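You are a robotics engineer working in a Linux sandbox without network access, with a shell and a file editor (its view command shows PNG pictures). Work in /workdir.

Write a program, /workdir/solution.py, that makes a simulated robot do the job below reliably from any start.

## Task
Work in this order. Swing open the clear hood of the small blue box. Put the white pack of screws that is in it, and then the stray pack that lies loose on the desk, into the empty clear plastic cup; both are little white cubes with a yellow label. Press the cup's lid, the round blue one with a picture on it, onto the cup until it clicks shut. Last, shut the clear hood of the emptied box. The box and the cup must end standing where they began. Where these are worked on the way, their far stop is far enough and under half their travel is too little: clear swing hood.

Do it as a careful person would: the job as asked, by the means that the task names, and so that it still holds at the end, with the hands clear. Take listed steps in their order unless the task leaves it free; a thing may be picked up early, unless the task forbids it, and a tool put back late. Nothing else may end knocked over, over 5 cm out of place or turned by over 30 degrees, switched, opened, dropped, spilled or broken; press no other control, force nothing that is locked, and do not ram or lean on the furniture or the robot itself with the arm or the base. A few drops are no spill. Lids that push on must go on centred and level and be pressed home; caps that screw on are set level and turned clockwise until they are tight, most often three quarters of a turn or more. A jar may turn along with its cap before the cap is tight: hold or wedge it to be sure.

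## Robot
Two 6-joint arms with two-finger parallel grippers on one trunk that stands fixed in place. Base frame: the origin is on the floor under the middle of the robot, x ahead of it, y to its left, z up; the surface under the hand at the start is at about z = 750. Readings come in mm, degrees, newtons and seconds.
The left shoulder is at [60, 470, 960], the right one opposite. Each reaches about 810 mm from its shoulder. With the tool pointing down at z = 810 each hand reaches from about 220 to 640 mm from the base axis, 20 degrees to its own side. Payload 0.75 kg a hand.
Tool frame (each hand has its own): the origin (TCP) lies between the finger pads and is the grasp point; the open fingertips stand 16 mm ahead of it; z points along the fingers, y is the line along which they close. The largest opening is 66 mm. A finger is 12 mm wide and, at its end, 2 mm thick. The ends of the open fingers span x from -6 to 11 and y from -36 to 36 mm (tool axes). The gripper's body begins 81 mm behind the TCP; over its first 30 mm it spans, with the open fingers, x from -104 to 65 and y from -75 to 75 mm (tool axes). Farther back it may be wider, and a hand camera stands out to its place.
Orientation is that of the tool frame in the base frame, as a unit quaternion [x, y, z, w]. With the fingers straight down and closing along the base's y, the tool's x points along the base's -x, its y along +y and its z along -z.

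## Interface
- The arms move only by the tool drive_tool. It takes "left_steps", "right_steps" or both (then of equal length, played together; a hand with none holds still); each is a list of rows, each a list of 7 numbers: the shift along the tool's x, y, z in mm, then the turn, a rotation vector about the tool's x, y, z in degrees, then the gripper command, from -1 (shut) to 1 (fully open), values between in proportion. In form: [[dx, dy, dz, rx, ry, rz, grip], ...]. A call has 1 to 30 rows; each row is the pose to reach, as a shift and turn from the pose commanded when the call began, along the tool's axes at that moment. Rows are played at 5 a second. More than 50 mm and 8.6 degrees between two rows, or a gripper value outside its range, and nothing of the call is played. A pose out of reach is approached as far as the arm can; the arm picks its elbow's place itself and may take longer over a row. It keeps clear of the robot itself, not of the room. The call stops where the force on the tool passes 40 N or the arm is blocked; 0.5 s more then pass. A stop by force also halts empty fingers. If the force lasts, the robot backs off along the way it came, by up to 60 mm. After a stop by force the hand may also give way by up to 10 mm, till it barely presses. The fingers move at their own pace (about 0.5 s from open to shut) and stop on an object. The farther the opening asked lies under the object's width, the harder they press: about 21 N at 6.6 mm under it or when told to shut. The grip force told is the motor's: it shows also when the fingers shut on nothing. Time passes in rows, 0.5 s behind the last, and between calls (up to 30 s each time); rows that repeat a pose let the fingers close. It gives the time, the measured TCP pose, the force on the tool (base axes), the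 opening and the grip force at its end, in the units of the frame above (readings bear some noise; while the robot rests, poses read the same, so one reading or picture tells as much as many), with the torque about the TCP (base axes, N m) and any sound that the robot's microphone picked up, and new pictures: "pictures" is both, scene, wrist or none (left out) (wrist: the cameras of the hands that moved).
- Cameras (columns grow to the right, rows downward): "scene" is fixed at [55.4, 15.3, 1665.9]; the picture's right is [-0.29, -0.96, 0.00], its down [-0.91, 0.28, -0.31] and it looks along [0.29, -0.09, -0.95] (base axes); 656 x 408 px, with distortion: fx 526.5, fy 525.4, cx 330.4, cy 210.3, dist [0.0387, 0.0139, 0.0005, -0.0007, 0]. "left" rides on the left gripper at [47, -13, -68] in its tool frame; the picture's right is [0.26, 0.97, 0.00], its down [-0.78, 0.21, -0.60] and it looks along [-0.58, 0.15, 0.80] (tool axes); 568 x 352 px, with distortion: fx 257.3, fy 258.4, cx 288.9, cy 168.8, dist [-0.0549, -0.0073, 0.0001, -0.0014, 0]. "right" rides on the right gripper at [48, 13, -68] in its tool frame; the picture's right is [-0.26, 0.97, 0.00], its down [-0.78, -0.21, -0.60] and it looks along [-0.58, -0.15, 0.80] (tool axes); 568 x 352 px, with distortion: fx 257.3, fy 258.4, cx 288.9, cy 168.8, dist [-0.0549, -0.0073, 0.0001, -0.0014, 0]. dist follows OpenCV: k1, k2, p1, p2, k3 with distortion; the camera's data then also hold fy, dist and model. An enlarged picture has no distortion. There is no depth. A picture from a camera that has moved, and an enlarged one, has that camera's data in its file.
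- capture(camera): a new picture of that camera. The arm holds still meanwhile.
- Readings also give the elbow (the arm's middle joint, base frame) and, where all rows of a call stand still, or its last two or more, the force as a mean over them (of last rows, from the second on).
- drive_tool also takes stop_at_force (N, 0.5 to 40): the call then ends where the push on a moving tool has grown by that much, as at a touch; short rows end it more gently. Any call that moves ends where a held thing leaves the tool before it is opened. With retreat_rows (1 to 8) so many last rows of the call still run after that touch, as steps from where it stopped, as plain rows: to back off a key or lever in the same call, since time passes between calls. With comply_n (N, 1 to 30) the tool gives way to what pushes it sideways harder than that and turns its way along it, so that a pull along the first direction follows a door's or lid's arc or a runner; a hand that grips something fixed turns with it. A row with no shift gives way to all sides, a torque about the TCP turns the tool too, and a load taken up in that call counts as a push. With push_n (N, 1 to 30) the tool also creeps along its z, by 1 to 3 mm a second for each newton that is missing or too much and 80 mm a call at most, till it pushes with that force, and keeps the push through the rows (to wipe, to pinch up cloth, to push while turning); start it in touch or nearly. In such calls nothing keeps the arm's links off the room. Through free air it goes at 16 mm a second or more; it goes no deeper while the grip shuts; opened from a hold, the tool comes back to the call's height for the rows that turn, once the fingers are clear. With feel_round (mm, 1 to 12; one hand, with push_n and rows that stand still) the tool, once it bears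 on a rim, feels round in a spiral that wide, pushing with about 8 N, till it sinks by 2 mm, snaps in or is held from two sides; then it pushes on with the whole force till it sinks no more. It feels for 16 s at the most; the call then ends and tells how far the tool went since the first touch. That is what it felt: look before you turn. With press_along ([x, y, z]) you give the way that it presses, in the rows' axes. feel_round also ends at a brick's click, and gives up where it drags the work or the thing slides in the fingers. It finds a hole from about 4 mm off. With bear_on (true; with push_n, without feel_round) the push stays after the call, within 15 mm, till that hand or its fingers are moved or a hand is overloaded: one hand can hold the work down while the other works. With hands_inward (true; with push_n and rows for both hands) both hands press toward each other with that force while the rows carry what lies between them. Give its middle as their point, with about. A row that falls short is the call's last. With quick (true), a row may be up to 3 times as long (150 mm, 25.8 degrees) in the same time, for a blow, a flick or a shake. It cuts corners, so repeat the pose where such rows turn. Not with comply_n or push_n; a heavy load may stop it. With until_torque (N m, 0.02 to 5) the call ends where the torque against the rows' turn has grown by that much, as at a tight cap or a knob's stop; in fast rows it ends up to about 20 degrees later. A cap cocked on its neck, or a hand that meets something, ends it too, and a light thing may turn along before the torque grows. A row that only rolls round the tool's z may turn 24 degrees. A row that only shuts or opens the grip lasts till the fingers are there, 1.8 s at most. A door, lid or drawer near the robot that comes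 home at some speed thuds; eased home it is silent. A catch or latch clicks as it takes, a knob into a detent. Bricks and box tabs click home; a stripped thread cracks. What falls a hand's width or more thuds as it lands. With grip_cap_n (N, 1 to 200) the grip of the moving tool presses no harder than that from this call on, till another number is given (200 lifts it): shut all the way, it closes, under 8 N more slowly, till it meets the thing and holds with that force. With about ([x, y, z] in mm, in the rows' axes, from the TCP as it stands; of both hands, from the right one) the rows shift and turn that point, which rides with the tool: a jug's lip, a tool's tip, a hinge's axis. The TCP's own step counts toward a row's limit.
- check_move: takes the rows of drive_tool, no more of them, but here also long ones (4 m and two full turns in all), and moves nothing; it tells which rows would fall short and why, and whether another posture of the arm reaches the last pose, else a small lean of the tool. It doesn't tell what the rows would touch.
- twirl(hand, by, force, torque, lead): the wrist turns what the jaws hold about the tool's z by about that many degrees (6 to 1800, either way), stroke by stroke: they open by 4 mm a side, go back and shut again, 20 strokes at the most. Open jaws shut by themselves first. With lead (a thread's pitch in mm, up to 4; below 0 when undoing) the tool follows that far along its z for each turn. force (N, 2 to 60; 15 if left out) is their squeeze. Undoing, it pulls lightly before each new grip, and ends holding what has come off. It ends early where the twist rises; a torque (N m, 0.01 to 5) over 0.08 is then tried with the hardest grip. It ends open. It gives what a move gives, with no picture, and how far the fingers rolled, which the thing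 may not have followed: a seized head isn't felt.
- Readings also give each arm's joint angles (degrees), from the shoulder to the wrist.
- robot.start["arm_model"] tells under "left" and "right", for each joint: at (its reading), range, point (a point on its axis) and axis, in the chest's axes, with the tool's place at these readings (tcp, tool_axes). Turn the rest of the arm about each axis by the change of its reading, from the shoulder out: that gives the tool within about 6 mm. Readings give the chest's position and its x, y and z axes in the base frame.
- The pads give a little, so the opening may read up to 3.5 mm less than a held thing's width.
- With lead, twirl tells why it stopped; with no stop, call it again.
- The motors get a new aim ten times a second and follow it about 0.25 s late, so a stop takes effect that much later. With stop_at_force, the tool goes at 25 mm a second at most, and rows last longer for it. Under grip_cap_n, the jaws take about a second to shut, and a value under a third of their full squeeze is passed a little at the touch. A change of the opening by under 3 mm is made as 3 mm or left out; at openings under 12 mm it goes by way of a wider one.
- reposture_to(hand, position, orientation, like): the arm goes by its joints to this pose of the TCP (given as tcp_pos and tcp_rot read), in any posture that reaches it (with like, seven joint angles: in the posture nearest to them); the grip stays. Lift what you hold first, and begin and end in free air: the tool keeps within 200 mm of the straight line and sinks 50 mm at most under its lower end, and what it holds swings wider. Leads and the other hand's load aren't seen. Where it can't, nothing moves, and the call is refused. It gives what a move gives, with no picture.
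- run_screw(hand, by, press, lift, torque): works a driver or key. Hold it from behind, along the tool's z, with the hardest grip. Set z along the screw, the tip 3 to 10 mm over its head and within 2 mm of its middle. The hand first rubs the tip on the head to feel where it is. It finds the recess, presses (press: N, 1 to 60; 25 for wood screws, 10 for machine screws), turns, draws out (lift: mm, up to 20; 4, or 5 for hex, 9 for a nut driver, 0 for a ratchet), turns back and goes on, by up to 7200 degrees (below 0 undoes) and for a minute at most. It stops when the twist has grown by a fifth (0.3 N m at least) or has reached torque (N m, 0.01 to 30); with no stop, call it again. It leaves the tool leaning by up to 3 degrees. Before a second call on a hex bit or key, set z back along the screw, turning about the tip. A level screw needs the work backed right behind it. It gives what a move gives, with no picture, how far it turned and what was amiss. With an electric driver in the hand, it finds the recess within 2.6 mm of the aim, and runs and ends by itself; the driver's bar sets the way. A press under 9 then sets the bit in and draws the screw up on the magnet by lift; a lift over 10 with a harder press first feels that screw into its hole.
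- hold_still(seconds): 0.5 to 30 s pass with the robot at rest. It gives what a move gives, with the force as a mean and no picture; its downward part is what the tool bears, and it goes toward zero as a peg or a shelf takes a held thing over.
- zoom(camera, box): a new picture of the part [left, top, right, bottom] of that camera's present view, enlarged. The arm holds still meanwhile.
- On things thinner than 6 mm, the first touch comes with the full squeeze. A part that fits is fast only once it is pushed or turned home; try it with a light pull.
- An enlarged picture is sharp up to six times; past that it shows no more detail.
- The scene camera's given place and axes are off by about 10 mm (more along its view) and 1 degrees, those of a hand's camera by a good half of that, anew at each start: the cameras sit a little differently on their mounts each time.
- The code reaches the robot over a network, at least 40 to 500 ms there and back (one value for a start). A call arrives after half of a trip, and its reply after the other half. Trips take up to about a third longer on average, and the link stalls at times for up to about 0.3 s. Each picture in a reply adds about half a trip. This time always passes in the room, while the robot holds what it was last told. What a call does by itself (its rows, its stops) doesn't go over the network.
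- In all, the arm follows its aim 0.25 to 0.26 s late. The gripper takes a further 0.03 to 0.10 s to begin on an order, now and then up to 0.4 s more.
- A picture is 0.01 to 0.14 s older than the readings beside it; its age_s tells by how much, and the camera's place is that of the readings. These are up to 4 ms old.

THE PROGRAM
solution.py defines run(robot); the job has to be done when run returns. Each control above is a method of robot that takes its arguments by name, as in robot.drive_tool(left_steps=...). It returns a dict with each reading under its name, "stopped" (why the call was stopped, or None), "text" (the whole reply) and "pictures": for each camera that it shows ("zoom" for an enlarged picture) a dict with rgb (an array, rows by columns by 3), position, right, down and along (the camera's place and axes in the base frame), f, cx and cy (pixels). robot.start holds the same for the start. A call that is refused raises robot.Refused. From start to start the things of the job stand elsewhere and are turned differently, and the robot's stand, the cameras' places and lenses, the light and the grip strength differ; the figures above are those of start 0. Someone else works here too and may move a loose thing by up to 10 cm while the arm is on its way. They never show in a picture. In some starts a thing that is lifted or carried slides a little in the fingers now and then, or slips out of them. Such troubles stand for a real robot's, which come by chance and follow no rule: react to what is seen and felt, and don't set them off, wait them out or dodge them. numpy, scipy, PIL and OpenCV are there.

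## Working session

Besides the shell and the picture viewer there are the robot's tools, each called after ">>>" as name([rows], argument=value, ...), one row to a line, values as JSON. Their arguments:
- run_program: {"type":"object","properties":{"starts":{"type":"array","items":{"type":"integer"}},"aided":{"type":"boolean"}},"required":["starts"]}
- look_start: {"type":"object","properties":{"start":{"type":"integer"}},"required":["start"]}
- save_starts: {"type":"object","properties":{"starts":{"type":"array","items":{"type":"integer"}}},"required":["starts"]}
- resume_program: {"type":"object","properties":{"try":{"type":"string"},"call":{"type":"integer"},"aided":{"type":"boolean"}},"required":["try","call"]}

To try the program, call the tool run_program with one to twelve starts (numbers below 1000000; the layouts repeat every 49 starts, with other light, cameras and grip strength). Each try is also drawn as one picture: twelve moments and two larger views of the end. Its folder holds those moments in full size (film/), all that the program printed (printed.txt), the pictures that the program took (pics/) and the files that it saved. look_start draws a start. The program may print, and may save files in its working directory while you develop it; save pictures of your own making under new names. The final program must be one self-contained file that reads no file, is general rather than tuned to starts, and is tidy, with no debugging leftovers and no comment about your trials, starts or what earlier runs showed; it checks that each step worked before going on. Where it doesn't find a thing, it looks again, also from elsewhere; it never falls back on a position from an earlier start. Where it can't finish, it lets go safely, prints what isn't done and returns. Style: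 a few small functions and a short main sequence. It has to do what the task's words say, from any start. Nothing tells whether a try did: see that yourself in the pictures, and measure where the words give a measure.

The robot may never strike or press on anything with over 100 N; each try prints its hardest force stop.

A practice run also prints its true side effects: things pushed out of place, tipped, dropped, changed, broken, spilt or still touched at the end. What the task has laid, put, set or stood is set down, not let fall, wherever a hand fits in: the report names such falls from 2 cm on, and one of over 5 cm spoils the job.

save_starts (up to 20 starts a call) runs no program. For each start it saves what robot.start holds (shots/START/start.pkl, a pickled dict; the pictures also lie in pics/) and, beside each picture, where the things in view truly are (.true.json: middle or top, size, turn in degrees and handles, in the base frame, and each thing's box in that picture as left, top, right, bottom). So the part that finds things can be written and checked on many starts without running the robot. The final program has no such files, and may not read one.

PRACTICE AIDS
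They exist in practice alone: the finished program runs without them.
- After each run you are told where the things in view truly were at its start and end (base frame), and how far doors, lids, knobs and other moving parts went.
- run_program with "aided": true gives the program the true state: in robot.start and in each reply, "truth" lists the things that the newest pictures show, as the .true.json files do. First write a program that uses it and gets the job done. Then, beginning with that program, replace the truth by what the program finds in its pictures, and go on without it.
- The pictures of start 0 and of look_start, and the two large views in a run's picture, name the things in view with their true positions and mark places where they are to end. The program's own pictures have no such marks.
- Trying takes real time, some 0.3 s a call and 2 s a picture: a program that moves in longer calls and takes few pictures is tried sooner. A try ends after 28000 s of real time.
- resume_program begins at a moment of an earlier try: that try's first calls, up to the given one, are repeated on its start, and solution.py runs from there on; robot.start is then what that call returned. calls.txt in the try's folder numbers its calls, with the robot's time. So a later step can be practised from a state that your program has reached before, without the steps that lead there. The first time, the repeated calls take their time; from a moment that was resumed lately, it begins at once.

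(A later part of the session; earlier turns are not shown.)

```bash
cd /workdir; cat > tab.py <<'E'
import json,glob,os,pickle
import numpy as np
def truth(s):
    T={}
    for c in ('scene','left','right'):
        for t in json.load(open(f'shots/{s}/pics/000_{c}.true.json'))['things']:
            n=t['name']
            if n=='sealed pack of screws': n='boxpack' if t['centre'][2]>763 else 'stray'
            T[n]=t
    return T
if __name__=='__main__':
  for s in sorted(int(x) for x in os.listdir('shots')):
    T=truth(s)
    st=pickle.load(open(f'shots/{s}/start.pkl','rb'))
    g=lambda n:[int(v) for v in T[n]['centre'][:2]] if n in T else None
    b=np.array(g('blue swing-hood box') or [0,0])
    print(s,'box',g('blue swing-hood box'),T.get('blue swing-hood box',{}).get('yaw'),'cup',g('clear water cup'),'rel',np.array(g('clear water cup') or [0,0])-b,'stray',g('stray'),'lid',g('blue cup lid'),'cam',st['pictures']['scene']['position'].round(),st['pictures']['scene']['f'],st['pictures']['scene']['rgb'].shape[:2],st['pictures']['left']['f'],st['pictures']['left']['rgb'].shape[:2])
E
python3 tab.py; python3 - <<'E'
import pickle
st=pickle.load(open('/workdir/shots/0/start.pkl','rb'))
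for k,v in st.items():
    if k=='pictures':
        for c,p in v.items(): print(c,{a:(b if a!='rgb' else b.shape) for a,b in p.items()})
    else: print(k,v)
E
```

```text
0 box [429, 75] -90.0 cup [337, 113] rel [-92  38] stray [289, -217] lid [380, -250] cam [  55.   15. 1666.] 526.5 (408, 656) 257.3 (352, 568)
1 box [479, 25] -90.0 cup [378, -58] rel [-101  -83] stray [237, -280] lid [430, -300] cam [  51. -193. 1632.] 555.5 (408, 656) 257.3 (352, 568)
2 box [479, 75] -90.0 cup [437, -6] rel [-42 -81] stray [379, -285] lid [430, -250] cam [ 485. -237. 1670.] 522.5 (408, 656) 257.3 (352, 568)
3 box [579, 175] -90.0 cup [306, 51] rel [-273 -124] stray [405, -132] lid [530, -150] cam [ 130.   97. 1726.] 442.5 (408, 656) 257.3 (352, 568)
4 box [479, 75] -90.0 cup [394, -167] rel [ -85 -242] stray [286, -129] lid [430, -250] cam [ 395. -136. 1679.] 492.6 (408, 656) 257.3 (352, 568)
6 box [479, 125] -90.0 cup [396, -81] rel [ -83 -206] stray [346, -263] lid [430, -200] cam [ 360.  102. 2051.] 555.5 (408, 656) 257.3 (352, 568)
7 box [479, 25] -90.0 cup [379, -175] rel [-100 -200] stray [304, -185] lid [430, -300] cam [ 139. -104. 1672.] 555.5 (408, 656) 257.3 (352, 568)
8 box [529, 125] -90.0 cup [430, -89] rel [ -99 -214] stray [324, -119] lid [480, -200] cam [ 403.  -83. 1693.] 507.7 (408, 656) 257.3 (352, 568)
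9 box [529, 75] -90.0 cup [408, -180] rel [-121 -255] stray [308, -332] lid [480, -250] cam [ 396. -133. 1717.] 507.6 (408, 656) 257.3 (352, 568)
10 box [479, 25] -90.0 cup [307, -84] rel [-172 -109] stray [284, -200] lid [430, -300] cam [  21. -239. 1657.] 555.5 (408, 656) 257.3 (352, 568)
11 box [479, 75] -90.0 cup [303, 45] rel [-176  -30] stray [318, -281] lid [430, -250] cam [ 392. -215. 1703.] 450.8 (408, 656) 257.3 (352, 568)
12 box [479, 25] -90.0 cup [290, -185] rel [-189 -210] stray [288, -375] lid [430, -300] cam [-126. -300. 1993.] 555.5 (408, 656) 257.3 (352, 568)
13 box [529, 75] -90.0 cup [424, -112] rel [-105 -187] stray [320, -227] lid [480, -250] cam [ 718. -304. 1953.] 555.5 (408, 656) 257.3 (352, 568)
14 box [529, 25] -90.0 cup [446, -169] rel [ -83 -194] stray [307, -135] lid [480, -300] cam [ 418. -142. 1675.] 550.9 (408, 656) 257.3 (352, 568)
15 box [479, 75] -90.0 cup [349, 0] rel [-130  -75] stray [314, -88] lid [430, -250] cam [  26.  -96. 1650.] 555.5 (408, 656) 257.3 (352, 568)
16 box [479, 75] -90.0 cup [403, -97] rel [ -76 -172] stray [323, -70] lid [430, -250] cam [ 342.   -6. 1683.] 481.2 (408, 656) 257.3 (352, 568)
17 box [579, 175] -90.0 cup [383, 14] rel [-196 -161] stray [305, -22] lid [530, -150] cam [  86.  -24. 2039.] 555.5 (408, 656) 257.3 (352, 568)
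18 box [479, 25] -90.0 cup [324, -152] rel [-155 -177] stray [263, -431] lid [430, -300] cam [  80. -113. 1708.] 555.5 (408, 656) 257.3 (352, 568)
19 box [479, 75] -90.0 cup [396, -175] rel [ -83 -250] stray [308, -216] lid [430, -250] cam [ 105. -142. 1648.] 555.5 (408, 656) 257.3 (352, 568)
20 box [529, 75] -90.0 cup [465, -34] rel [ -64 -109] stray [346, -316] lid [480, -250] cam [ 475. -293. 1676.] 550.0 (408, 656) 257.3 (352, 568)
21 box [529, 25] -90.0 cup [494, -132] rel [ -35 -157] stray [373, -368] lid [480, -300] cam [ 498. -102. 1693.] 555.5 (408, 656) 257.3 (352, 568)
22 box [529, 75] -90.0 cup [410, 30] rel [-119  -45] stray [281, -188] lid [480, -250] cam [ -16. -237. 1958.] 555.5 (408, 656) 257.3 (352, 568)
23 box [479, 75] -90.0 cup [300, -184] rel [-179 -259] stray [292, -349] lid [430, -250] cam [-150. -270. 1993.] 555.5 (408, 656) 257.3 (352, 568)
24 box [529, 75] -90.0 cup [566, -44] rel [  37 -119] stray [282, -263] lid [480, -250] cam [ 217.   89. 1669.] 491.6 (408, 656) 257.3 (352, 568)
25 box [479, 25] -90.0 cup [248, -156] rel [-231 -181] stray [282, -344] lid [430, -300] cam [  -8. -294. 1674.] 555.5 (408, 656) 257.3 (352, 568)
26 box [529, 125] -90.0 cup [405, 125] rel [-124    0] stray [253, -131] lid [480, -200] cam [ 155. -134. 1656.] 554.3 (408, 656) 257.3 (352, 568)
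27 box [479, 75] -90.0 cup [366, 63] rel [-113  -12] stray [352, -82] lid [430, -250] cam [ 489.   -7. 1661.] 555.5 (408, 656) 257.3 (352, 568)
28 box [479, 75] -90.0 cup [413, -73] rel [ -66 -148] stray [259, -77] lid [430, -250] cam [ 371.  -51. 1676.] 464.6 (408, 656) 257.3 (352, 568)
29 box [529, 125] -90.0 cup [437, -28] rel [ -92 -153] stray [438, -252] lid [480, -200] cam [ 613. -169. 1654.] 540.7 (408, 656) 257.3 (352, 568)
30 box None None cup [457, -217] rel [ 457 -217] stray [355, -293] lid [480, -300] cam [  54.  229. 1854.] 473.2 (408, 656) 257.3 (352, 568)
31 box [479, 125] -90.0 cup [349, 125] rel [-130    0] stray [282, -34] lid [430, -200] cam [ 254.  -61. 1695.] 555.5 (408, 656) 257.3 (352, 568)
32 box [479, 125] -90.0 cup [316, -211] rel [-163 -336] stray [445, -295] lid [430, -200] cam [ 445.   30. 1737.] 471.9 (408, 656) 257.3 (352, 568)
33 box [529, 125] -90.0 cup [407, 31] rel [-122  -94] stray [317, -154] lid [480, -200] cam [ 536.   74. 1669.] 552.9 (408, 656) 257.3 (352, 568)
34 box [429, 125] -90.0 cup [377, -60] rel [ -52 -185] stray [241, -306] lid [380, -200] cam [ 430.  -57. 1708.] 555.5 (408, 656) 257.3 (352, 568)
35 box [479, 25] -90.0 cup [440, -211] rel [ -39 -236] stray [329, -297] lid [430, -300] cam [ 399.   31. 1666.] 555.5 (408, 656) 257.3 (352, 568)
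36 box [529, 75] -90.0 cup [404, -4] rel [-125  -79] stray [393, -276] lid [480, -250] cam [ 519. -255. 1665.] 493.2 (408, 656) 257.3 (352, 568)
37 box [529, 75] -90.0 cup [551, -303] rel [  22 -378] stray [423, -248] lid [480, -250] cam [ 533. -148. 1709.] 509.0 (408, 656) 257.3 (352, 568)
38 box [529, 125] -90.0 cup [398, 132] rel [-131    7] stray [434, -133] lid [480, -200] cam [ 477. -136. 1685.] 463.2 (408, 656) 257.3 (352, 568)
39 box [479, 125] -90.0 cup [308, 59] rel [-171  -66] stray [217, -288] lid [430, -200] cam [  -6. -234. 1681.] 531.0 (408, 656) 257.3 (352, 568)
40 box [429, 75] -90.0 cup [289, -51] rel [-140 -126] stray [244, -349] lid [380, -250] cam [ 344. -166. 1724.] 505.3 (408, 656) 257.3 (352, 568)
41 box [529, 125] -90.0 cup [341, 98] rel [-188  -27] stray [396, -215] lid [480, -200] cam [ 560. -129. 1674.] 460.1 (408, 656) 257.3 (352, 568)
42 box [529, 75] -90.0 cup [259, -151] rel [-270 -226] stray [352, -296] lid [480, -250] cam [  90. -278. 2079.] 555.5 (408, 656) 257.3 (352, 568)
43 box [479, 75] -90.0 cup [368, -133] rel [-111 -208] stray [379, -390] lid [430, -250] cam [ 363.  113. 1699.] 555.5 (408, 656) 257.3 (352, 568)
44 box [529, 75] -90.0 cup [438, 30] rel [-91 -45] stray [321, -161] lid [480, -250] cam [ 548.  -32. 1657.] 555.5 (408, 656) 257.3 (352, 568)
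45 box [429, 75] -90.0 cup [266, -64] rel [-163 -139] stray [380, -111] lid [380, -250] cam [  -5. -136. 1678.] 555.5 (408, 656) 257.3 (352, 568)
46 box [429, 125] -90.0 cup [293, 18] rel [-136 -107] stray [369, -142] lid [380, -200] cam [  26. -224. 1645.] 555.5 (408, 656) 257.3 (352, 568)
47 box [529, 125] -90.0 cup [338, -15] rel [-191 -140] stray [254, -82] lid [480, -200] cam [ -20. -270. 1986.] 555.5 (408, 656) 257.3 (352, 568)
48 box [429, 125] -90.0 cup [224, 47] rel [-205  -78] stray [302, -123] lid [380, -200] cam [  -7. -192. 1672.] 555.5 (408, 656) 257.3 (352, 568)
stopped None
text time: 0.0
left_tcp_pos: [368.0, 199.4, 1026.0]
left_tcp_rot: [0.0, 1.0, 0.004, -0.003]
left_contact_force: [0.4, -0.8, 1.2]
left_moment: [0.03, 0.02, -0.01]
left_width: 66.0
left_gripper_force: 0.0
left_joint angles: [41.3, 10.4, 0.0, 83.1, 0.0, 87.2, 41.2]
left_elbow: [145.0, 395.9, 1244.1]
right_tcp_pos: [341.5, -92.0, 1025.2]
right_tcp_rot: [0.0, 1.0, -0.006, -0.004]
right_contact_force: [-0.5, -0.5, -0.5]
right_moment: [0.05, 0.0, -0.02]
right_width: 66.0
right_gripper_force: 0.1
right_joint angles: [53.4, 23.5, 0.0, 63.8, -0.1, 93.4, 53.3]
right_elbow: [164.1, -330.0, 1211.1]
chest position: [-0.0, -0.2, 960.0]
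chest axes: [[1.0, -0.0002, 0.0], [0.0002, 1.0, 0.0], [0.0, 0.0, 1.0]]
time 0.0
left_tcp_pos [368.0, 199.4, 1026.0]
left_tcp_rot [0.0, 1.0, 0.004, -0.003]
left_contact_force [0.4, -0.8, 1.2]
left_moment [0.03, 0.02, -0.01]
left_width 66.0
left_gripper_force 0.0
left_joint angles [41.3, 10.4, 0.0, 83.1, 0.0, 87.2, 41.2]
left_elbow [145.0, 395.9, 1244.1]
right_tcp_pos [341.5, -92.0, 1025.2]
right_tcp_rot [0.0, 1.0, -0.006, -0.004]
right_contact_force [-0.5, -0.5, -0.5]
right_moment [0.05, 0.0, -0.02]
right_width 66.0
right_gripper_force 0.1
right_joint angles [53.4, 23.5, 0.0, 63.8, -0.1, 93.4, 53.3]
right_elbow [164.1, -330.0, 1211.1]
chest position [-0.0, -0.2, 960.0]
chest axes [[1.0, -0.0002, 0.0], [0.0002, 1.0, 0.0], [0.0, 0.0, 1.0]]
scene {'position': array([  55.4,   15.3, 1665.9]), 'right': array([-0.2922, -0.9564,  0.    ]), 'down': array([-0.9098,  0.2779, -0.3084]), 'along': array([ 0.2949, -0.0901, -0.9513]), 'f': 526.5, 'cx': 330.4, 'cy': 210.3, 'fy': 525.4, 'dist': array([ 0.0387,  0.0139,  0.0005, -0.0007,  0.    ]), 'model': 'radial', 'age_s': 0.103, 'rgb': (408, 656, 3)}
right {'position': array([ 292.9,  -77.3, 1094.2]), 'right': array([ 0.2567,  0.9664, -0.0139]), 'down': array([ 0.7794, -0.1985,  0.5943]), 'along': array([ 0.5716, -0.1634, -0.8042]), 'f': 257.3, 'cx': 288.9, 'cy': 168.8, 'fy': 258.4, 'dist': array([-0.0549, -0.0073,  0.0001, -0.0014,  0.    ]), 'model': 'radial', 'age_s': 0.089, 'rgb': (352, 568, 3)}
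left {'position': array([ 320.6,  186.5, 1094.5]), 'right': array([-0.2544,  0.9671,  0.0089]), 'down': array([0.7806, 0.1999, 0.5922]), 'along': array([ 0.571 ,  0.1576, -0.8057]), 'f': 257.3, 'cx': 288.9, 'cy': 168.8, 'fy': 258.4, 'dist': array([-0.0549, -0.0073,  0.0001, -0.0014,  0.    ]), 'model': 'radial', 'age_s': 0.096, 'rgb': (352, 568, 3)}
arm_model {'left': {'at': [41.31, 10.39, 0.0, 83.13, -0.04, 87.16, 41.23], 'range': [[-175.0, 175.0], [-104.0, 70.0], [0.0, 0.0], [2.0, 178.0], [-175.0, 175.0], [-105.0, 126.0], [-175.0, 175.0]], 'point': [[60.0, 470.0, -48.0], [60.0, 470.0, 0.0], [60.0, 470.0, 0.0], [144.6, 395.6, 284.3], [294.6, 263.8, 272.1], [369.5, 197.9, 265.9], [368.7, 198.8, 161.2]], 'axis': [[0.0, 0.0, -1.0], [0.6602, 0.7511, 0.0], [0.0, 0.0, 0.0], [0.6602, 0.7511, 0.0], [-0.7497, 0.6589, 0.0614], [0.6602, 0.7511, 0.0008], [0.0083, -0.0083, 0.9999]], 'slides': [False, False, False, False, False, False, False], 'tcp': [367.9, 199.6, 66.2], 'tool_axes': [[-1.0, 0.0007, 0.0075], [0.0007, 1.0, 0.0083], [-0.0075, 0.0083, -0.9999]]}, 'right': {'at': [53.36, 23.54, 0.0, 63.84, -0.08, 93.4, 53.3], 'range': [[-175.0, 175.0], [-104.0, 70.0], [0.0, 0.0], [2.0, 178.0], [-175.0, 175.0], [-105.0, 126.0], [-175.0, 175.0]], 'point': [[60.0, -470.0, -48.1], [60.0, -470.0, 0.0], [60.0, -470.0, 0.0], [164.1, -330.0, 251.2], [283.4, -169.7, 260.4], [343.0, -89.6, 264.9], [342.2, -90.8, 160.2]], 'axis': [[0.0, 0.0, 1.0], [-0.8024, 0.5968, 0.0], [0.0, 0.0, 0.0], [-0.8024, 0.5968, 0.0], [0.5962, 0.8015, 0.0456], [-0.8023, 0.5969, -0.0013], [-0.0072, -0.0118, -0.9999]], 'slides': [False, False, False, False, False, False, False], 'tcp': [341.6, -91.9, 65.2], 'tool_axes': [[-1.0, 0.0, 0.0064], [-0.0001, 0.9999, -0.0118], [-0.0064, -0.0118, -0.9999]]}}
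```

```bash
cd /workdir; mkdir -p v; python3 - <<'E'
import pickle,numpy as np,cv2,os
ss=sorted(int(x) for x in os.listdir('shots'))
for k in range(0,48,12):
    ims=[]
    for s in ss[k:k+12]:
        im=pickle.load(open(f'shots/{s}/start.pkl','rb'))['pictures']['scene']['rgb'][:,:,::-1].copy()
        cv2.putText(im,str(s),(5,25),0,0.8,(0,255,255),2)
        ims.append(im)
    cv2.imwrite(f'v/scenes{k}.jpg',np.vstack([np.hstack(ims[i:i+3]) for i in range(0,12,3)]))
E
```

```text
(no output)
```

View /workdir/v/scenes0.jpg

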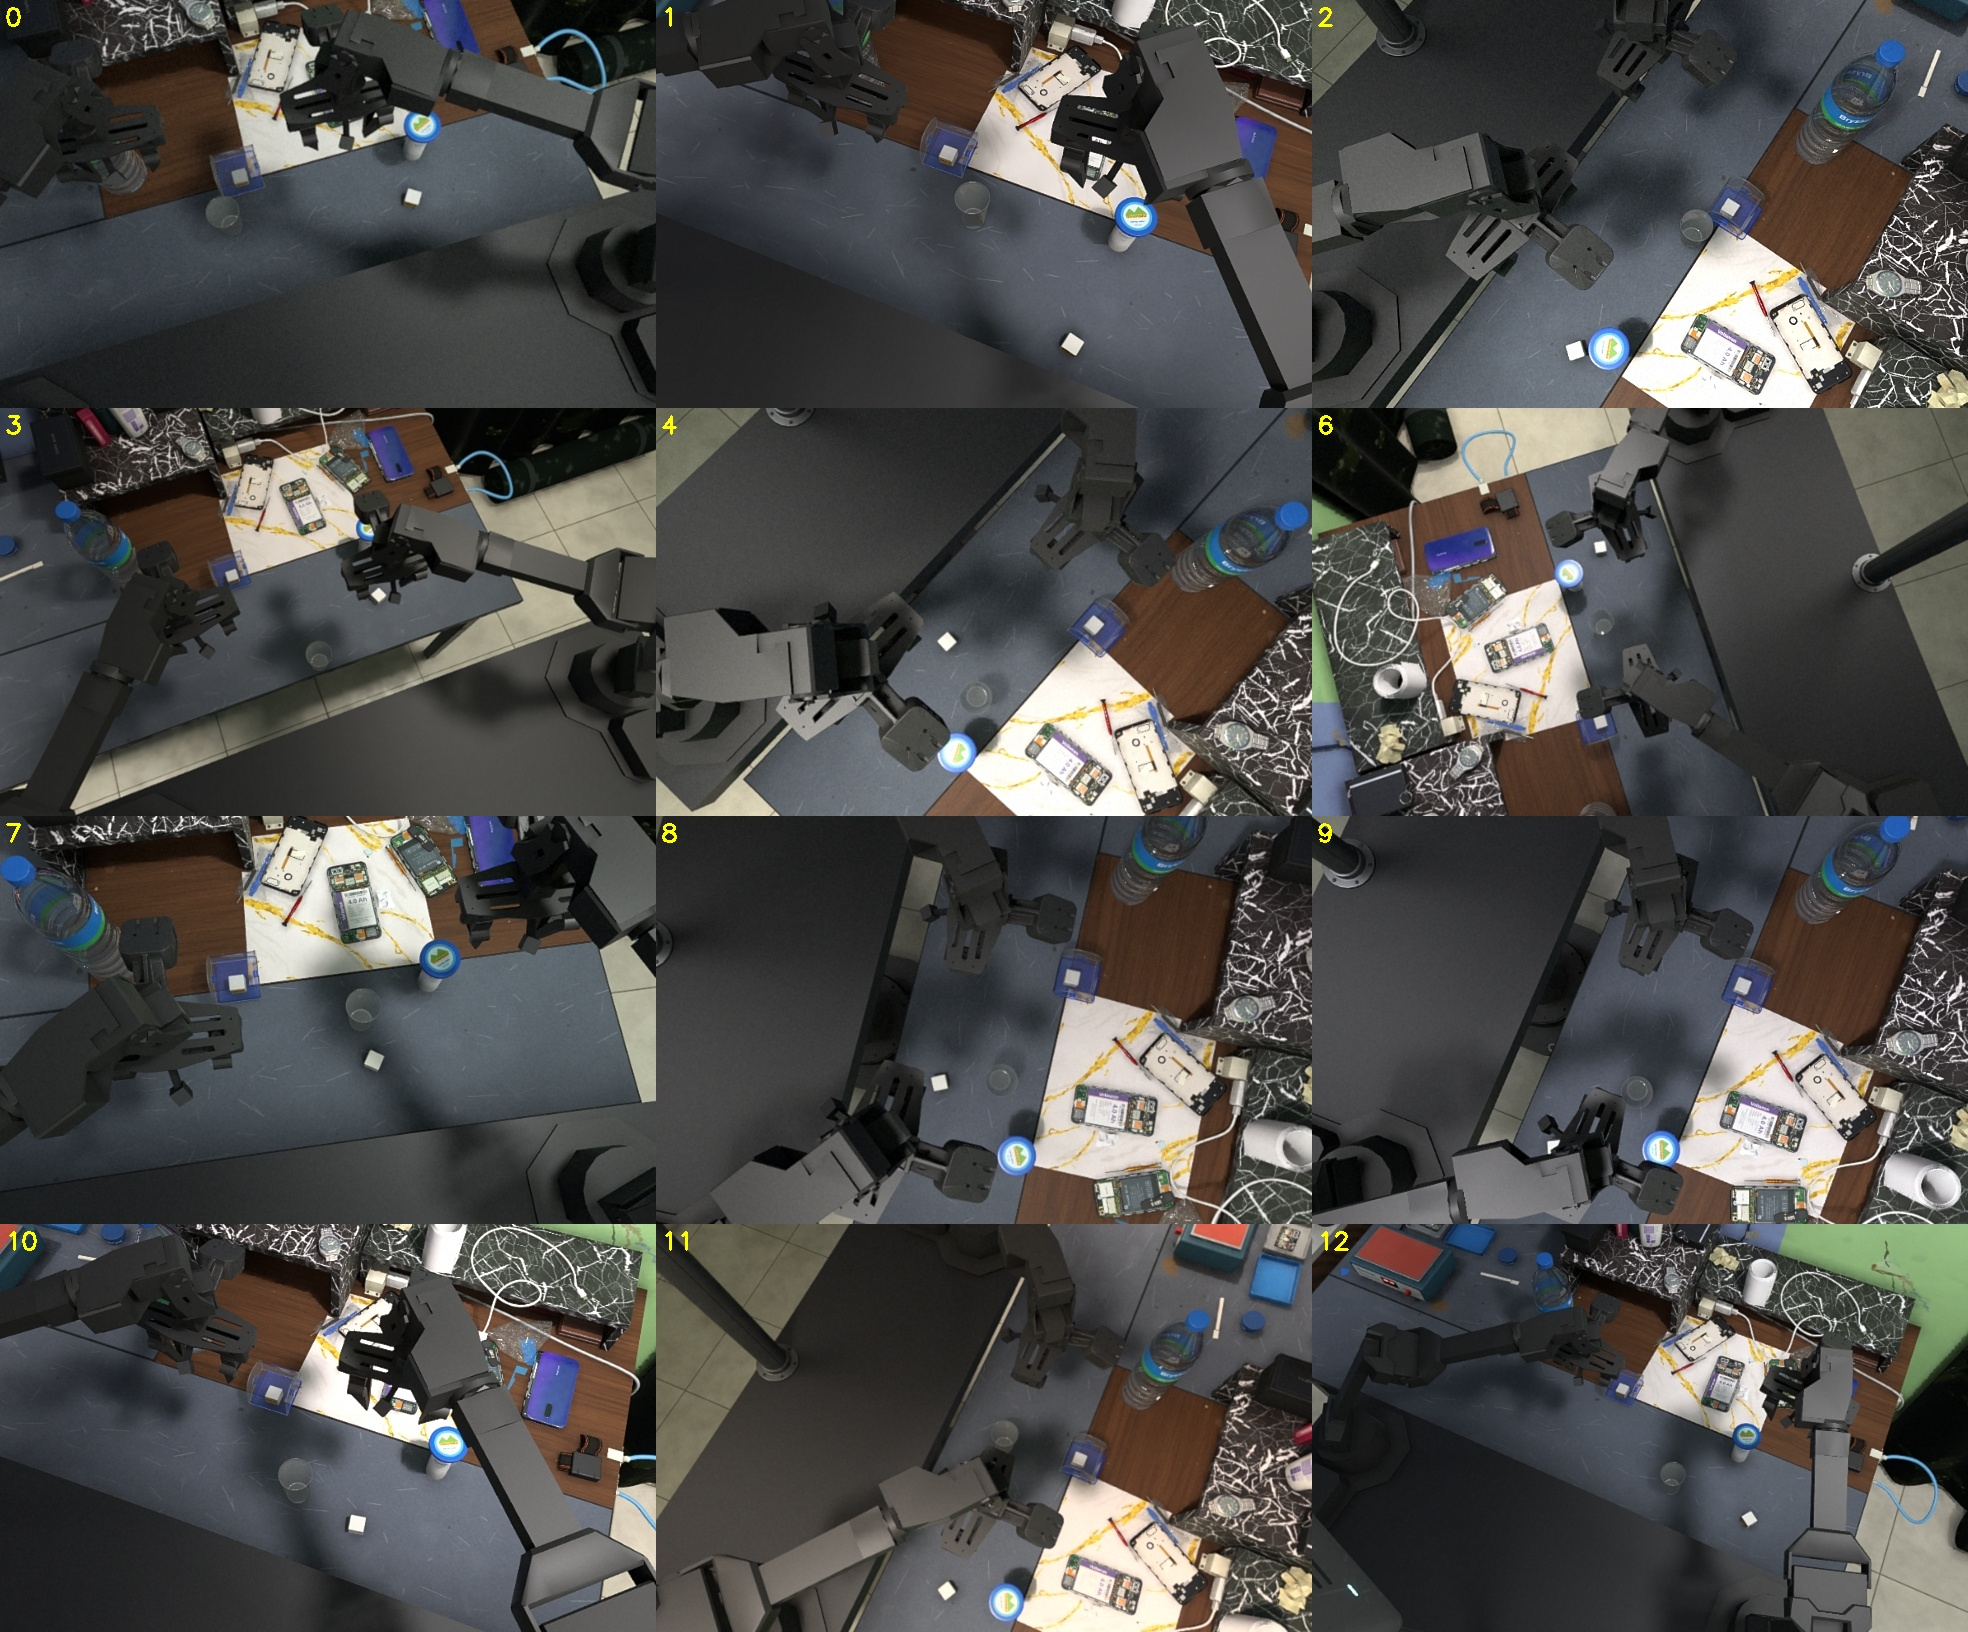

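```bash
cd /workdir; cat > lib0.py <<'E'
import numpy as np, cv2, pickle
from scipy.spatial.transform import Rotation as Rot
def project(pic,P):
    d=np.asarray(P,float)-pic['position']
    z=d@pic['along']; x=d@pic['right']/z; y=d@pic['down']/z
    if pic.get('dist') is not None:
        k1,k2,p1,p2,k3=pic['dist']; r=x*x+y*y; s=1+k1*r+k2*r*r+k3*r**3
        x,y=x*s+2*p1*x*y+p2*(r+2*x*x),y*s+p1*(r+2*y*y)+2*p2*x*y
    return np.stack([pic['cx']+pic['f']*x,pic['cy']+pic.get('fy',pic['f'])*y],-1)
def tru(r,name):
    T=r['truth']
    if isinstance(T,dict): T=T.get('things',T)
    return [t for t in T if t['name']==name]
DOWN=np.array([[-1,0,0],[0,1,0],[0,0,-1.]])
def ori(yaw=0,pitch=0,roll=0):
    # pitch>0: fingers lean to point forward (+x before yaw)
    return (Rot.from_euler('z',yaw,degrees=True)*Rot.from_euler('y',-pitch,degrees=True)*Rot.from_euler('x',roll,degrees=True)).as_matrix()@DOWN
class Arm:
    def __init__(s,robot,side):
        s.robot=robot;s.side=side;s.r=robot.start
        s.p,s.R=s.pose(); s.g=1.0
    def pose(s):
        return np.array(s.r[s.side+'_tcp_pos']),Rot.from_quat(s.r[s.side+'_tcp_rot']).as_matrix()
    def go(s,p=None,R=None,g=None,step=40,hold=0,**kw):
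        p=s.p if p is None else np.array(p,float); R=s.R if R is None else R
        if g is not None: s.g=g
        d=s.R.T@(p-s.p); rv=Rot.from_matrix(s.R.T@R).as_rotvec(degrees=True)
        n=int(max(1,np.ceil(np.linalg.norm(d)/step),np.ceil(np.linalg.norm(rv)/8)))
        rows=[[*(d*i/n),*(rv*i/n),s.g] for i in range(1,n+1)]
        rows+= [rows[-1]]*hold
        s.r=s.robot.drive_tool(**{s.side+'_steps':[[float(v) for v in r] for r in rows]},**kw)
        s.p,s.R=p,R
        q,Q=s.pose()
        print(s.side,'cmd',p.round(1),'err',(q-p).round(1),Rot.from_matrix(Q@R.T).as_rotvec(degrees=True).round(1),'F',s.r[s.side+'_contact_force'],'w',s.r[s.side+'_width'],'J',s.r[s.side+'_joint angles'],s.r['stopped'])
        return s.r
def zoom_at(robot,cam,pic,P,half):
    c=project(pic,P); h=half*pic['f']/((np.array(P)-pic['position'])@pic['along'])
    H,W=pic['rgb'].shape[:2]
    b=[max(0,c[0]-h),max(0,c[1]-h),min(W,c[0]+h),min(H,c[1]+h)]
    return robot.zoom(camera=cam,box=[int(round(v)) for v in b])
E
cat lib0.py > solution.py; cat >> solution.py <<'E'
def run(robot):
    st=robot.start
    print(st['truth'])
    B=np.array(tru(st,'blue swing-hood box')[0]['centre']); C=np.array(tru(st,'clear water cup')[0]['centre']); D=np.array(tru(st,'blue cup lid')[0]['centre'])
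    for P in (B+[0,0,15],C,D):
        r=zoom_at(robot,'scene',st['pictures']['scene'],P,70)
    print(r['text'],{k:(v if k!='rgb' else v.shape) for k,v in r['pictures']['zoom'].items()})
    L=Arm(robot,'left');R=Arm(robot,'right')
    R.go([300,-350,1030])
    for p,o in [(B+[-110,0,110],ori(0,0)),(B+[-140,0,50],ori(0,25)),(B+[-60,60,110],ori(-60,0))]:
        r=L.go(p,o,pictures='both')
        zoom_at(robot,'left',r['pictures']['left'],B+[0,0,15],70)
    print(r['text'])
    L.go(B+[-200,100,250],ori(0,0)); L.go([250,350,1030])
    for p,o in [(B+[-10,-150,200],ori(90,0)),(B+[-10,-120,50],ori(90,20)),(B+[-10,-140,25],ori(90,50))]:
        r=R.go(p,o,pictures='both')
        zoom_at(robot,'right',r['pictures']['right'],B+[0,0,15],70)
E
```

```text
(no output)
```

>>> run_program(starts=[23], aided=true)

```text
start 23: the program ran to its end; ended at 19 s after 18 calls; force stops 0; side effects: none; picture: runs/004_start23/film.png
truly, at the start (base frame, mm): clear swing hood middle [468.0, 75.0, 803.0], turned to -0.0 degrees (shut 0.0, open 72.0); sealed pack of screws middle [467.0, 75.0, 765.0], turned -90.0 degrees; clear water cup middle [300.0, -184.0, 795.0], turned 178.0 degrees; sealed pack of screws middle [292.0, -349.0, 761.0], turned 48.0 degrees; blue cup lid middle [430.0, -250.0, 863.0], turned -90.0 degrees; white talc bottle middle [430.0, -250.0, 803.0], turned -90.0 degrees; blue bottle cap middle [538.0, 279.0, 1061.0], turned -50.0 degrees; blue swing-hood box middle [479.0, 75.0, 772.0], turned -90.0 degrees; large water bottle middle [538.0, 279.0, 907.0], turned -50.0 degrees; loudspeaker module middle [534.0, -168.0, 755.0], turned -87.0 degrees; used tissue wad middle [596.0, -201.0, 753.0]; white phone battery middle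 [583.0, -146.0, 755.0], turned -87.0 degrees; red precision screwdriver middle [609.0, -46.0, 754.0], turned -131.0 degrees; opened grey phone middle [597.0, -145.0, 753.0], turned -87.0 degrees; short side strap middle [522.0, -459.0, 757.0]; green main board middle [616.0, -300.0, 755.0], turned 112.0 degrees
truly, at the end (base frame, mm): clear swing hood middle [468.0, 75.0, 803.0], turned to -0.0 degrees (shut 0.0, open 72.0); sealed pack of screws middle [467.0, 75.0, 765.0], turned -90.0 degrees; clear water cup middle [300.0, -184.0, 795.0], turned 178.0 degrees; sealed pack of screws middle [292.0, -349.0, 761.0], turned 48.0 degrees; loudspeaker module middle [534.0, -168.0, 755.0], turned -87.0 degrees; red precision screwdriver middle [609.0, -46.0, 754.0], turned -131.0 degrees; white phone battery middle [583.0, -146.0, 755.0], turned -87.0 degrees; blue swing-hood box middle [479.0, 75.0, 772.0], turned -90.0 degrees; opened grey phone middle [597.0, -145.0, 753.0], turned -87.0 degrees; used tissue wad middle [596.0, -201.0, 753.0]; white talc bottle middle [430.0, -250.0, 803.0], turned -90.0 degrees; black main board middle [647.0, -142.0, 755.0], turned -87.0 degrees; blue cup lid middle [430.0, -250.0, 863.0], turned -90.0 degrees; blue pry stick middle [673.0, 15.0, 753.0], turned -120.0 degrees; small black screwdriver middle [654.0, 43.0, 753.0], turned 58.0 degrees; clear tool bag middle [675.0, 19.0, 755.0]
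truly, parts that move: clear swing hood turns from 0 (shut) to 72 (open) degrees: -0 at the start, -0 to -0 on the way, -0 at the end; watch bracelet end turns from 0 (shut) to 100 (open) degrees: -0 at the start, -0 to -0 on the way, -0 at the end
 'top_z': 764.0}, {'name': 'green main board', 'centre': [616.0, -300.0, 755.0], 'size': [60.0, 39.0, 3.0], 'yaw': 112.0, 'tilt': 0, 'foot_top_z': [753.0, 756.0]}]
6.52 times; it has an f, cx and cy of its own {'position': array([-150.4, -270.5, 1993.2]), 'right': array([ 0.3979, -0.9174,  0.    ]), 'down': array([-0.8289, -0.3595, -0.4286]), 'along': array([ 0.3932,  0.1705, -0.9035]), 'f': 3624.6, 'cx': -285.5, 'cy': 217.5, 'age_s': 0.078, 'rgb': (412, 656, 3)}
right cmd [ 300. -350. 1030.] err [ 3.4  2.8 -1.4] [0.1 0.1 0.1] F [11.9, 7.8, 3.1] w 66.0 J [26.7, -15.6, 0.0, 112.6, 0.1, 83.6, 26.4] None
left cmd [369.  75. 882.] err [ 1.4  0.1 10.5] [-0.7 -0.5 -0.1] F [1.1, -2.5, 5.0] w 66.0 J [51.8, 32.8, 0.0, 74.2, 0.1, 72.3, 51.7] None
left cmd [339.  75. 822.] err [ 0.6  2.  -7.2] [0.9 0.8 0.6] F [7.0, -13.5, -5.4] w 66.0 J [63.6, 31.8, 0.0, 96.8, -31.7, 45.7, 85.1] None
left cmd [419. 135. 882.] err [-1.4 -1.7  4.2] [-0.3 -0.3  0.1] F [-11.8, 10.6, -0.2] w 66.0 J [43.3, 31.3, 0.0, 78.1, 0.0, 70.2, -16.7] None
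time: 7.8
left_tcp_pos: [417.6, 133.3, 886.2]
left_tcp_rot: [0.499, 0.866, -0.001, 0.004]
left_contact_force: [-11.8, 10.6, -0.2]
left_moment: [-0.12, -0.3, 0.0]
left_width: 66.0
left_gripper_force: 0.1
left_joint angles: [43.3, 31.3, 0.0, 78.1, 0.0, 70.2, -16.7]
left_elbow: [210.9, 328.1, 1185.1]
right_tcp_pos: [301.8, -349.4, 1027.9]
right_tcp_rot: [-0.001, 1.0, -0.002, -0.006]
right_contact_force: [8.8, 6.5, 1.1]
right_moment: [0.0, -0.27, -0.04]
right_width: 66.0
right_gripper_force: 0.0
right_joint angles: [26.4, -15.9, 0.0, 113.0, 0.1, 83.6, 26.3]
right_elbow: [37.9, -480.9, 1265.2]
left joints allow a turn about the tool's z of: [150.0, -190.0]
chest position: [-0.0, -0.1, 960.0]
chest axes: [[1.0, 0.0, 0.0], [0.0, 1.0, 0.0], [0.0, 0.0, 1.0]]
left cmd [ 279.  175. 1022.] err [ 3.4 -2.8 -5.8] [ 0.   0.1 -0.3] F [9.1, -11.8, 0.9] w 66.0 J [53.2, 2.9, 0.0, 94.8, 0.1, 82.4, 52.7] None
left cmd [ 250.  350. 1030.] err [ 1.9 -3.   0.4] [-0.5 -0.2 -0.2] F [8.5, -6.2, 2.6] w 66.0 J [32.5, -24.8, 0.0, 120.0, 0.3, 84.5, 32.2] None
right cmd [469. -75. 972.] err [-0.5 -2.8  3.9] [ 0.2 -0.3 -0.9] F [-12.5, -13.4, -3.6] w 66.0 J [43.9, 54.8, 0.0, 17.5, -0.2, 107.5, -45.3] None
right cmd [469. -45. 822.] err [-0.9 -1.   3.3] [-0.3 -0.2 -0.5] F [5.1, 5.6, 4.3] w 66.0 J [41.3, 47.2, 0.0, 63.6, 17.3, 56.8, -56.3] None
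right cmd [469. -65. 797.] err [-3.  -1.3 -5.8] [-1.   0.  -0.3] F [9.8, 7.2, -2.9] w 66.0 J [32.0, 46.0, 0.0, 86.6, 71.7, 42.2, -112.1] None
```

```bash
cd /workdir; ls runs/004_start23 runs/004_start23/pics runs/004_start23/film; cat runs/004_start23/calls.txt | cut -c1-200; cat > mont.py <<'E'
import sys,cv2,numpy as np,os
def mont(files,out,cols=3,w=620):
    ims=[]
    for f in files:
        im=cv2.imread(f) if isinstance(f,str) else f
        im=cv2.resize(im,(w,int(im.shape[0]*w/im.shape[1])),interpolation=cv2.INTER_AREA if w<im.shape[1] else cv2.INTER_CUBIC)
        if isinstance(f,str): cv2.putText(im,os.path.basename(f),(4,14),0,0.5,(0,255,255),1)
        ims.append(im)
    h=max(i.shape[0] for i in ims)
    ims=[np.pad(i,((0,h-i.shape[0]),(0,0),(0,0))) for i in ims]
    while len(ims)%cols: ims.append(np.zeros_like(ims[0]))
    cv2.imwrite(out,np.vstack([np.hstack(ims[i:i+cols]) for i in range(0,len(ims),cols)]))
if __name__=='__main__':
    mont(sys.argv[4:],sys.argv[1],int(sys.argv[2]),int(sys.argv[3]))
E
python3 mont.py v/a.jpg 3 620 runs/004_start23/pics/*zoom*.png
```

```text
runs/004_start23:
calls.txt
film
film.png
pics
printed.txt
solution.py

runs/004_start23/film:
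00_0s.png
01_3s.png
02_3s.png
03_5s.png
04_8s.png
05_8s.png
06_15s.png
07_15s.png
08_17s.png
09_19s.png
10_19s.png
11_19s.png

runs/004_start23/pics:
000_left.json
000_left.png
000_right.json
000_right.png
000_scene.json
000_scene.png
001_zoom.json
001_zoom.png
002_zoom.json
002_zoom.png
003_zoom.json
003_zoom.png
005_left.json
005_left.png
005_scene.json
005_scene.png
006_zoom.json
006_zoom.png
007_left.json
007_left.png
007_scene.json
007_scene.png
008_zoom.json
008_zoom.png
009_left.json
009_left.png
009_scene.json
009_scene.png
010_zoom.json
010_zoom.png
013_right.json
013_right.png
013_scene.json
013_scene.png
014_zoom.json
014_zoom.png
015_right.json
015_right.png
015_scene.json
015_scene.png
016_zoom.json
016_zoom.png
017_right.json
017_right.png
017_scene.json
017_scene.png
018_zoom.json
018_zoom.png
1 0.1 s zoom
2 0.3 s zoom
3 0.5 s zoom
4 1.8 s drive_tool
5 3.2 s drive_tool
6 3.5 s zoom
7 5.0 s drive_tool
8 5.2 s zoom
9 7.8 s drive_tool
10 8.1 s zoom
11 10.4 s drive_tool
12 12.0 s drive_tool
13 15.2 s drive_tool
14 15.5 s zoom
15 17.2 s drive_tool
16 17.5 s zoom
17 19.0 s drive_tool
18 19.3 s zoom
```

View /workdir/v/a.jpg

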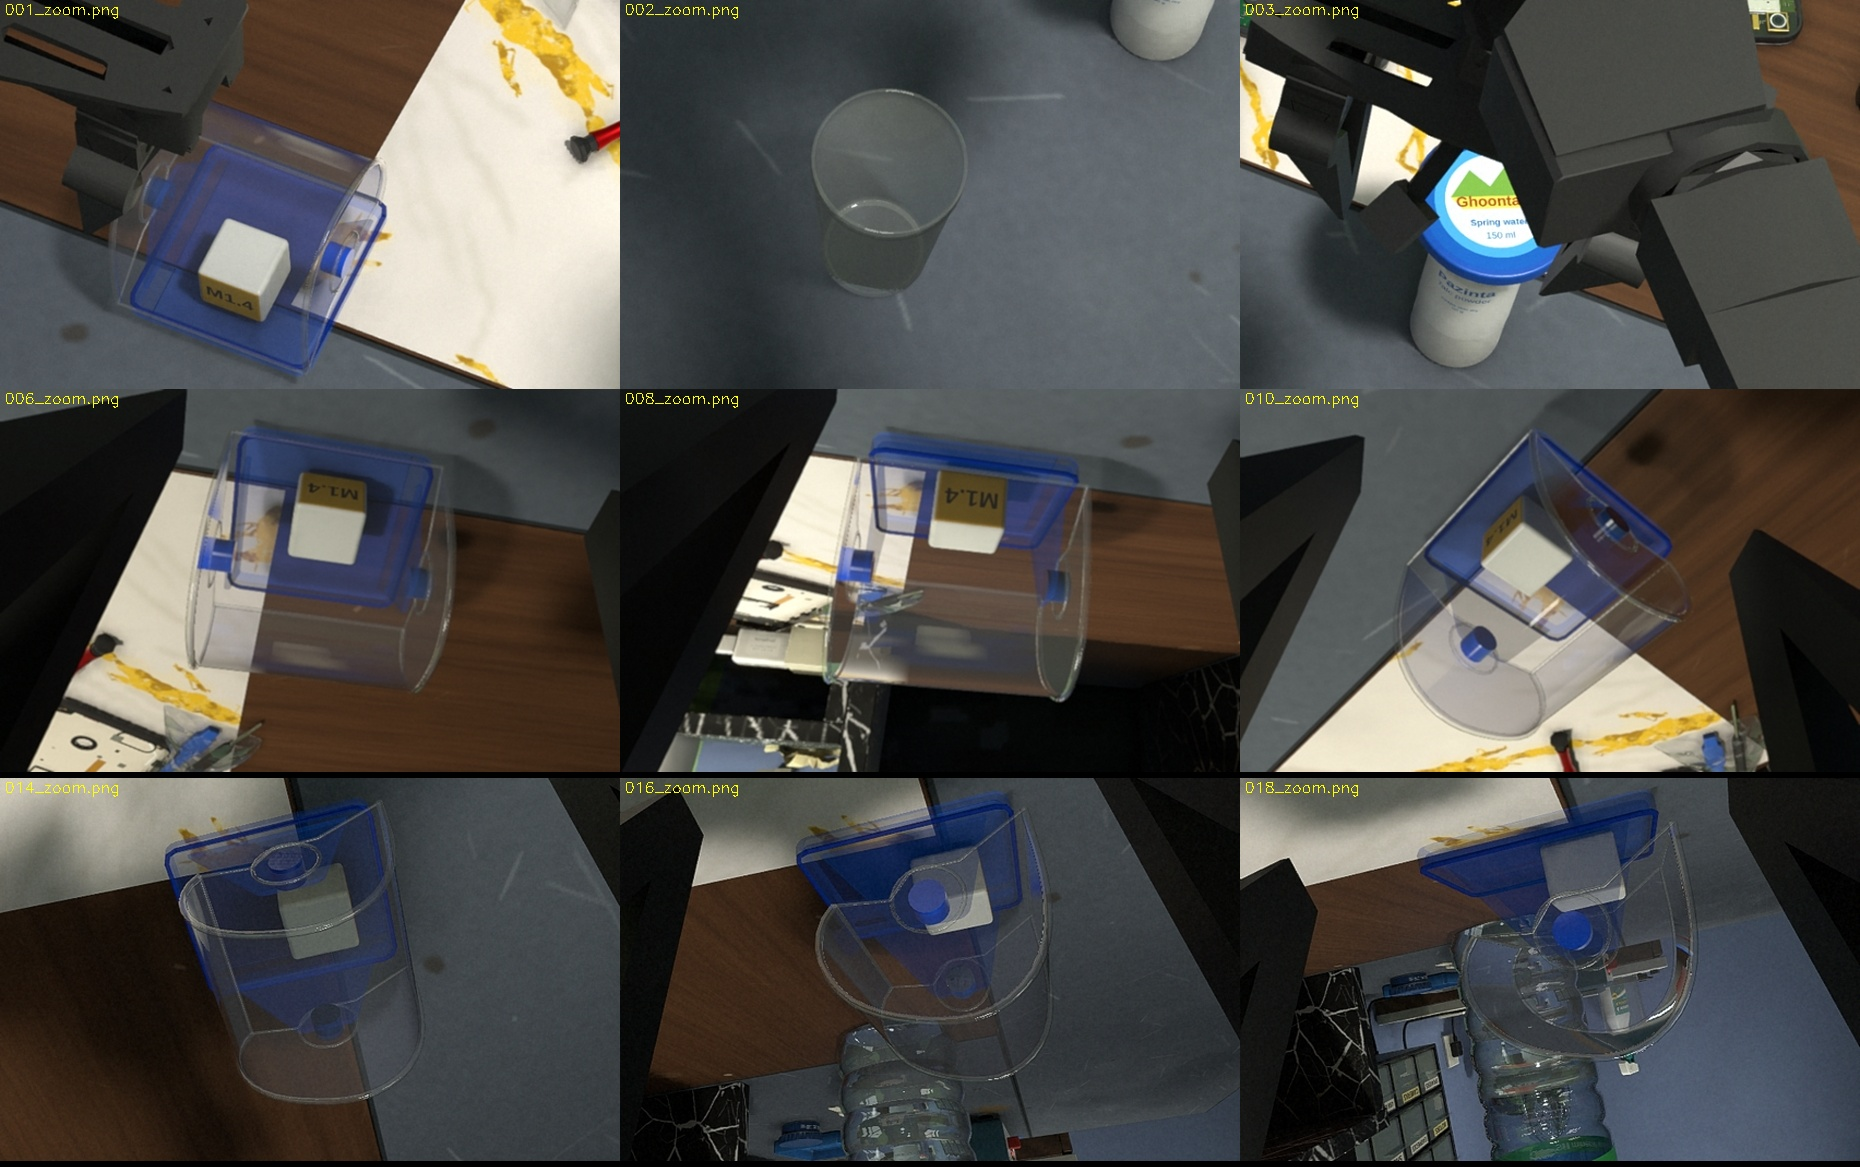

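```bash
cd /workdir; python3 - <<'E'
import cv2
from mont import mont
P='runs/004_start23/pics/'
ims=[cv2.imread(P+f)[::-1,::-1][:,100:560] for f in ('016_zoom.png','018_zoom.png','010_zoom.png','008_zoom.png')]
mont(ims,'v/a.jpg',2,900)
E
```

```text
(no output)
```

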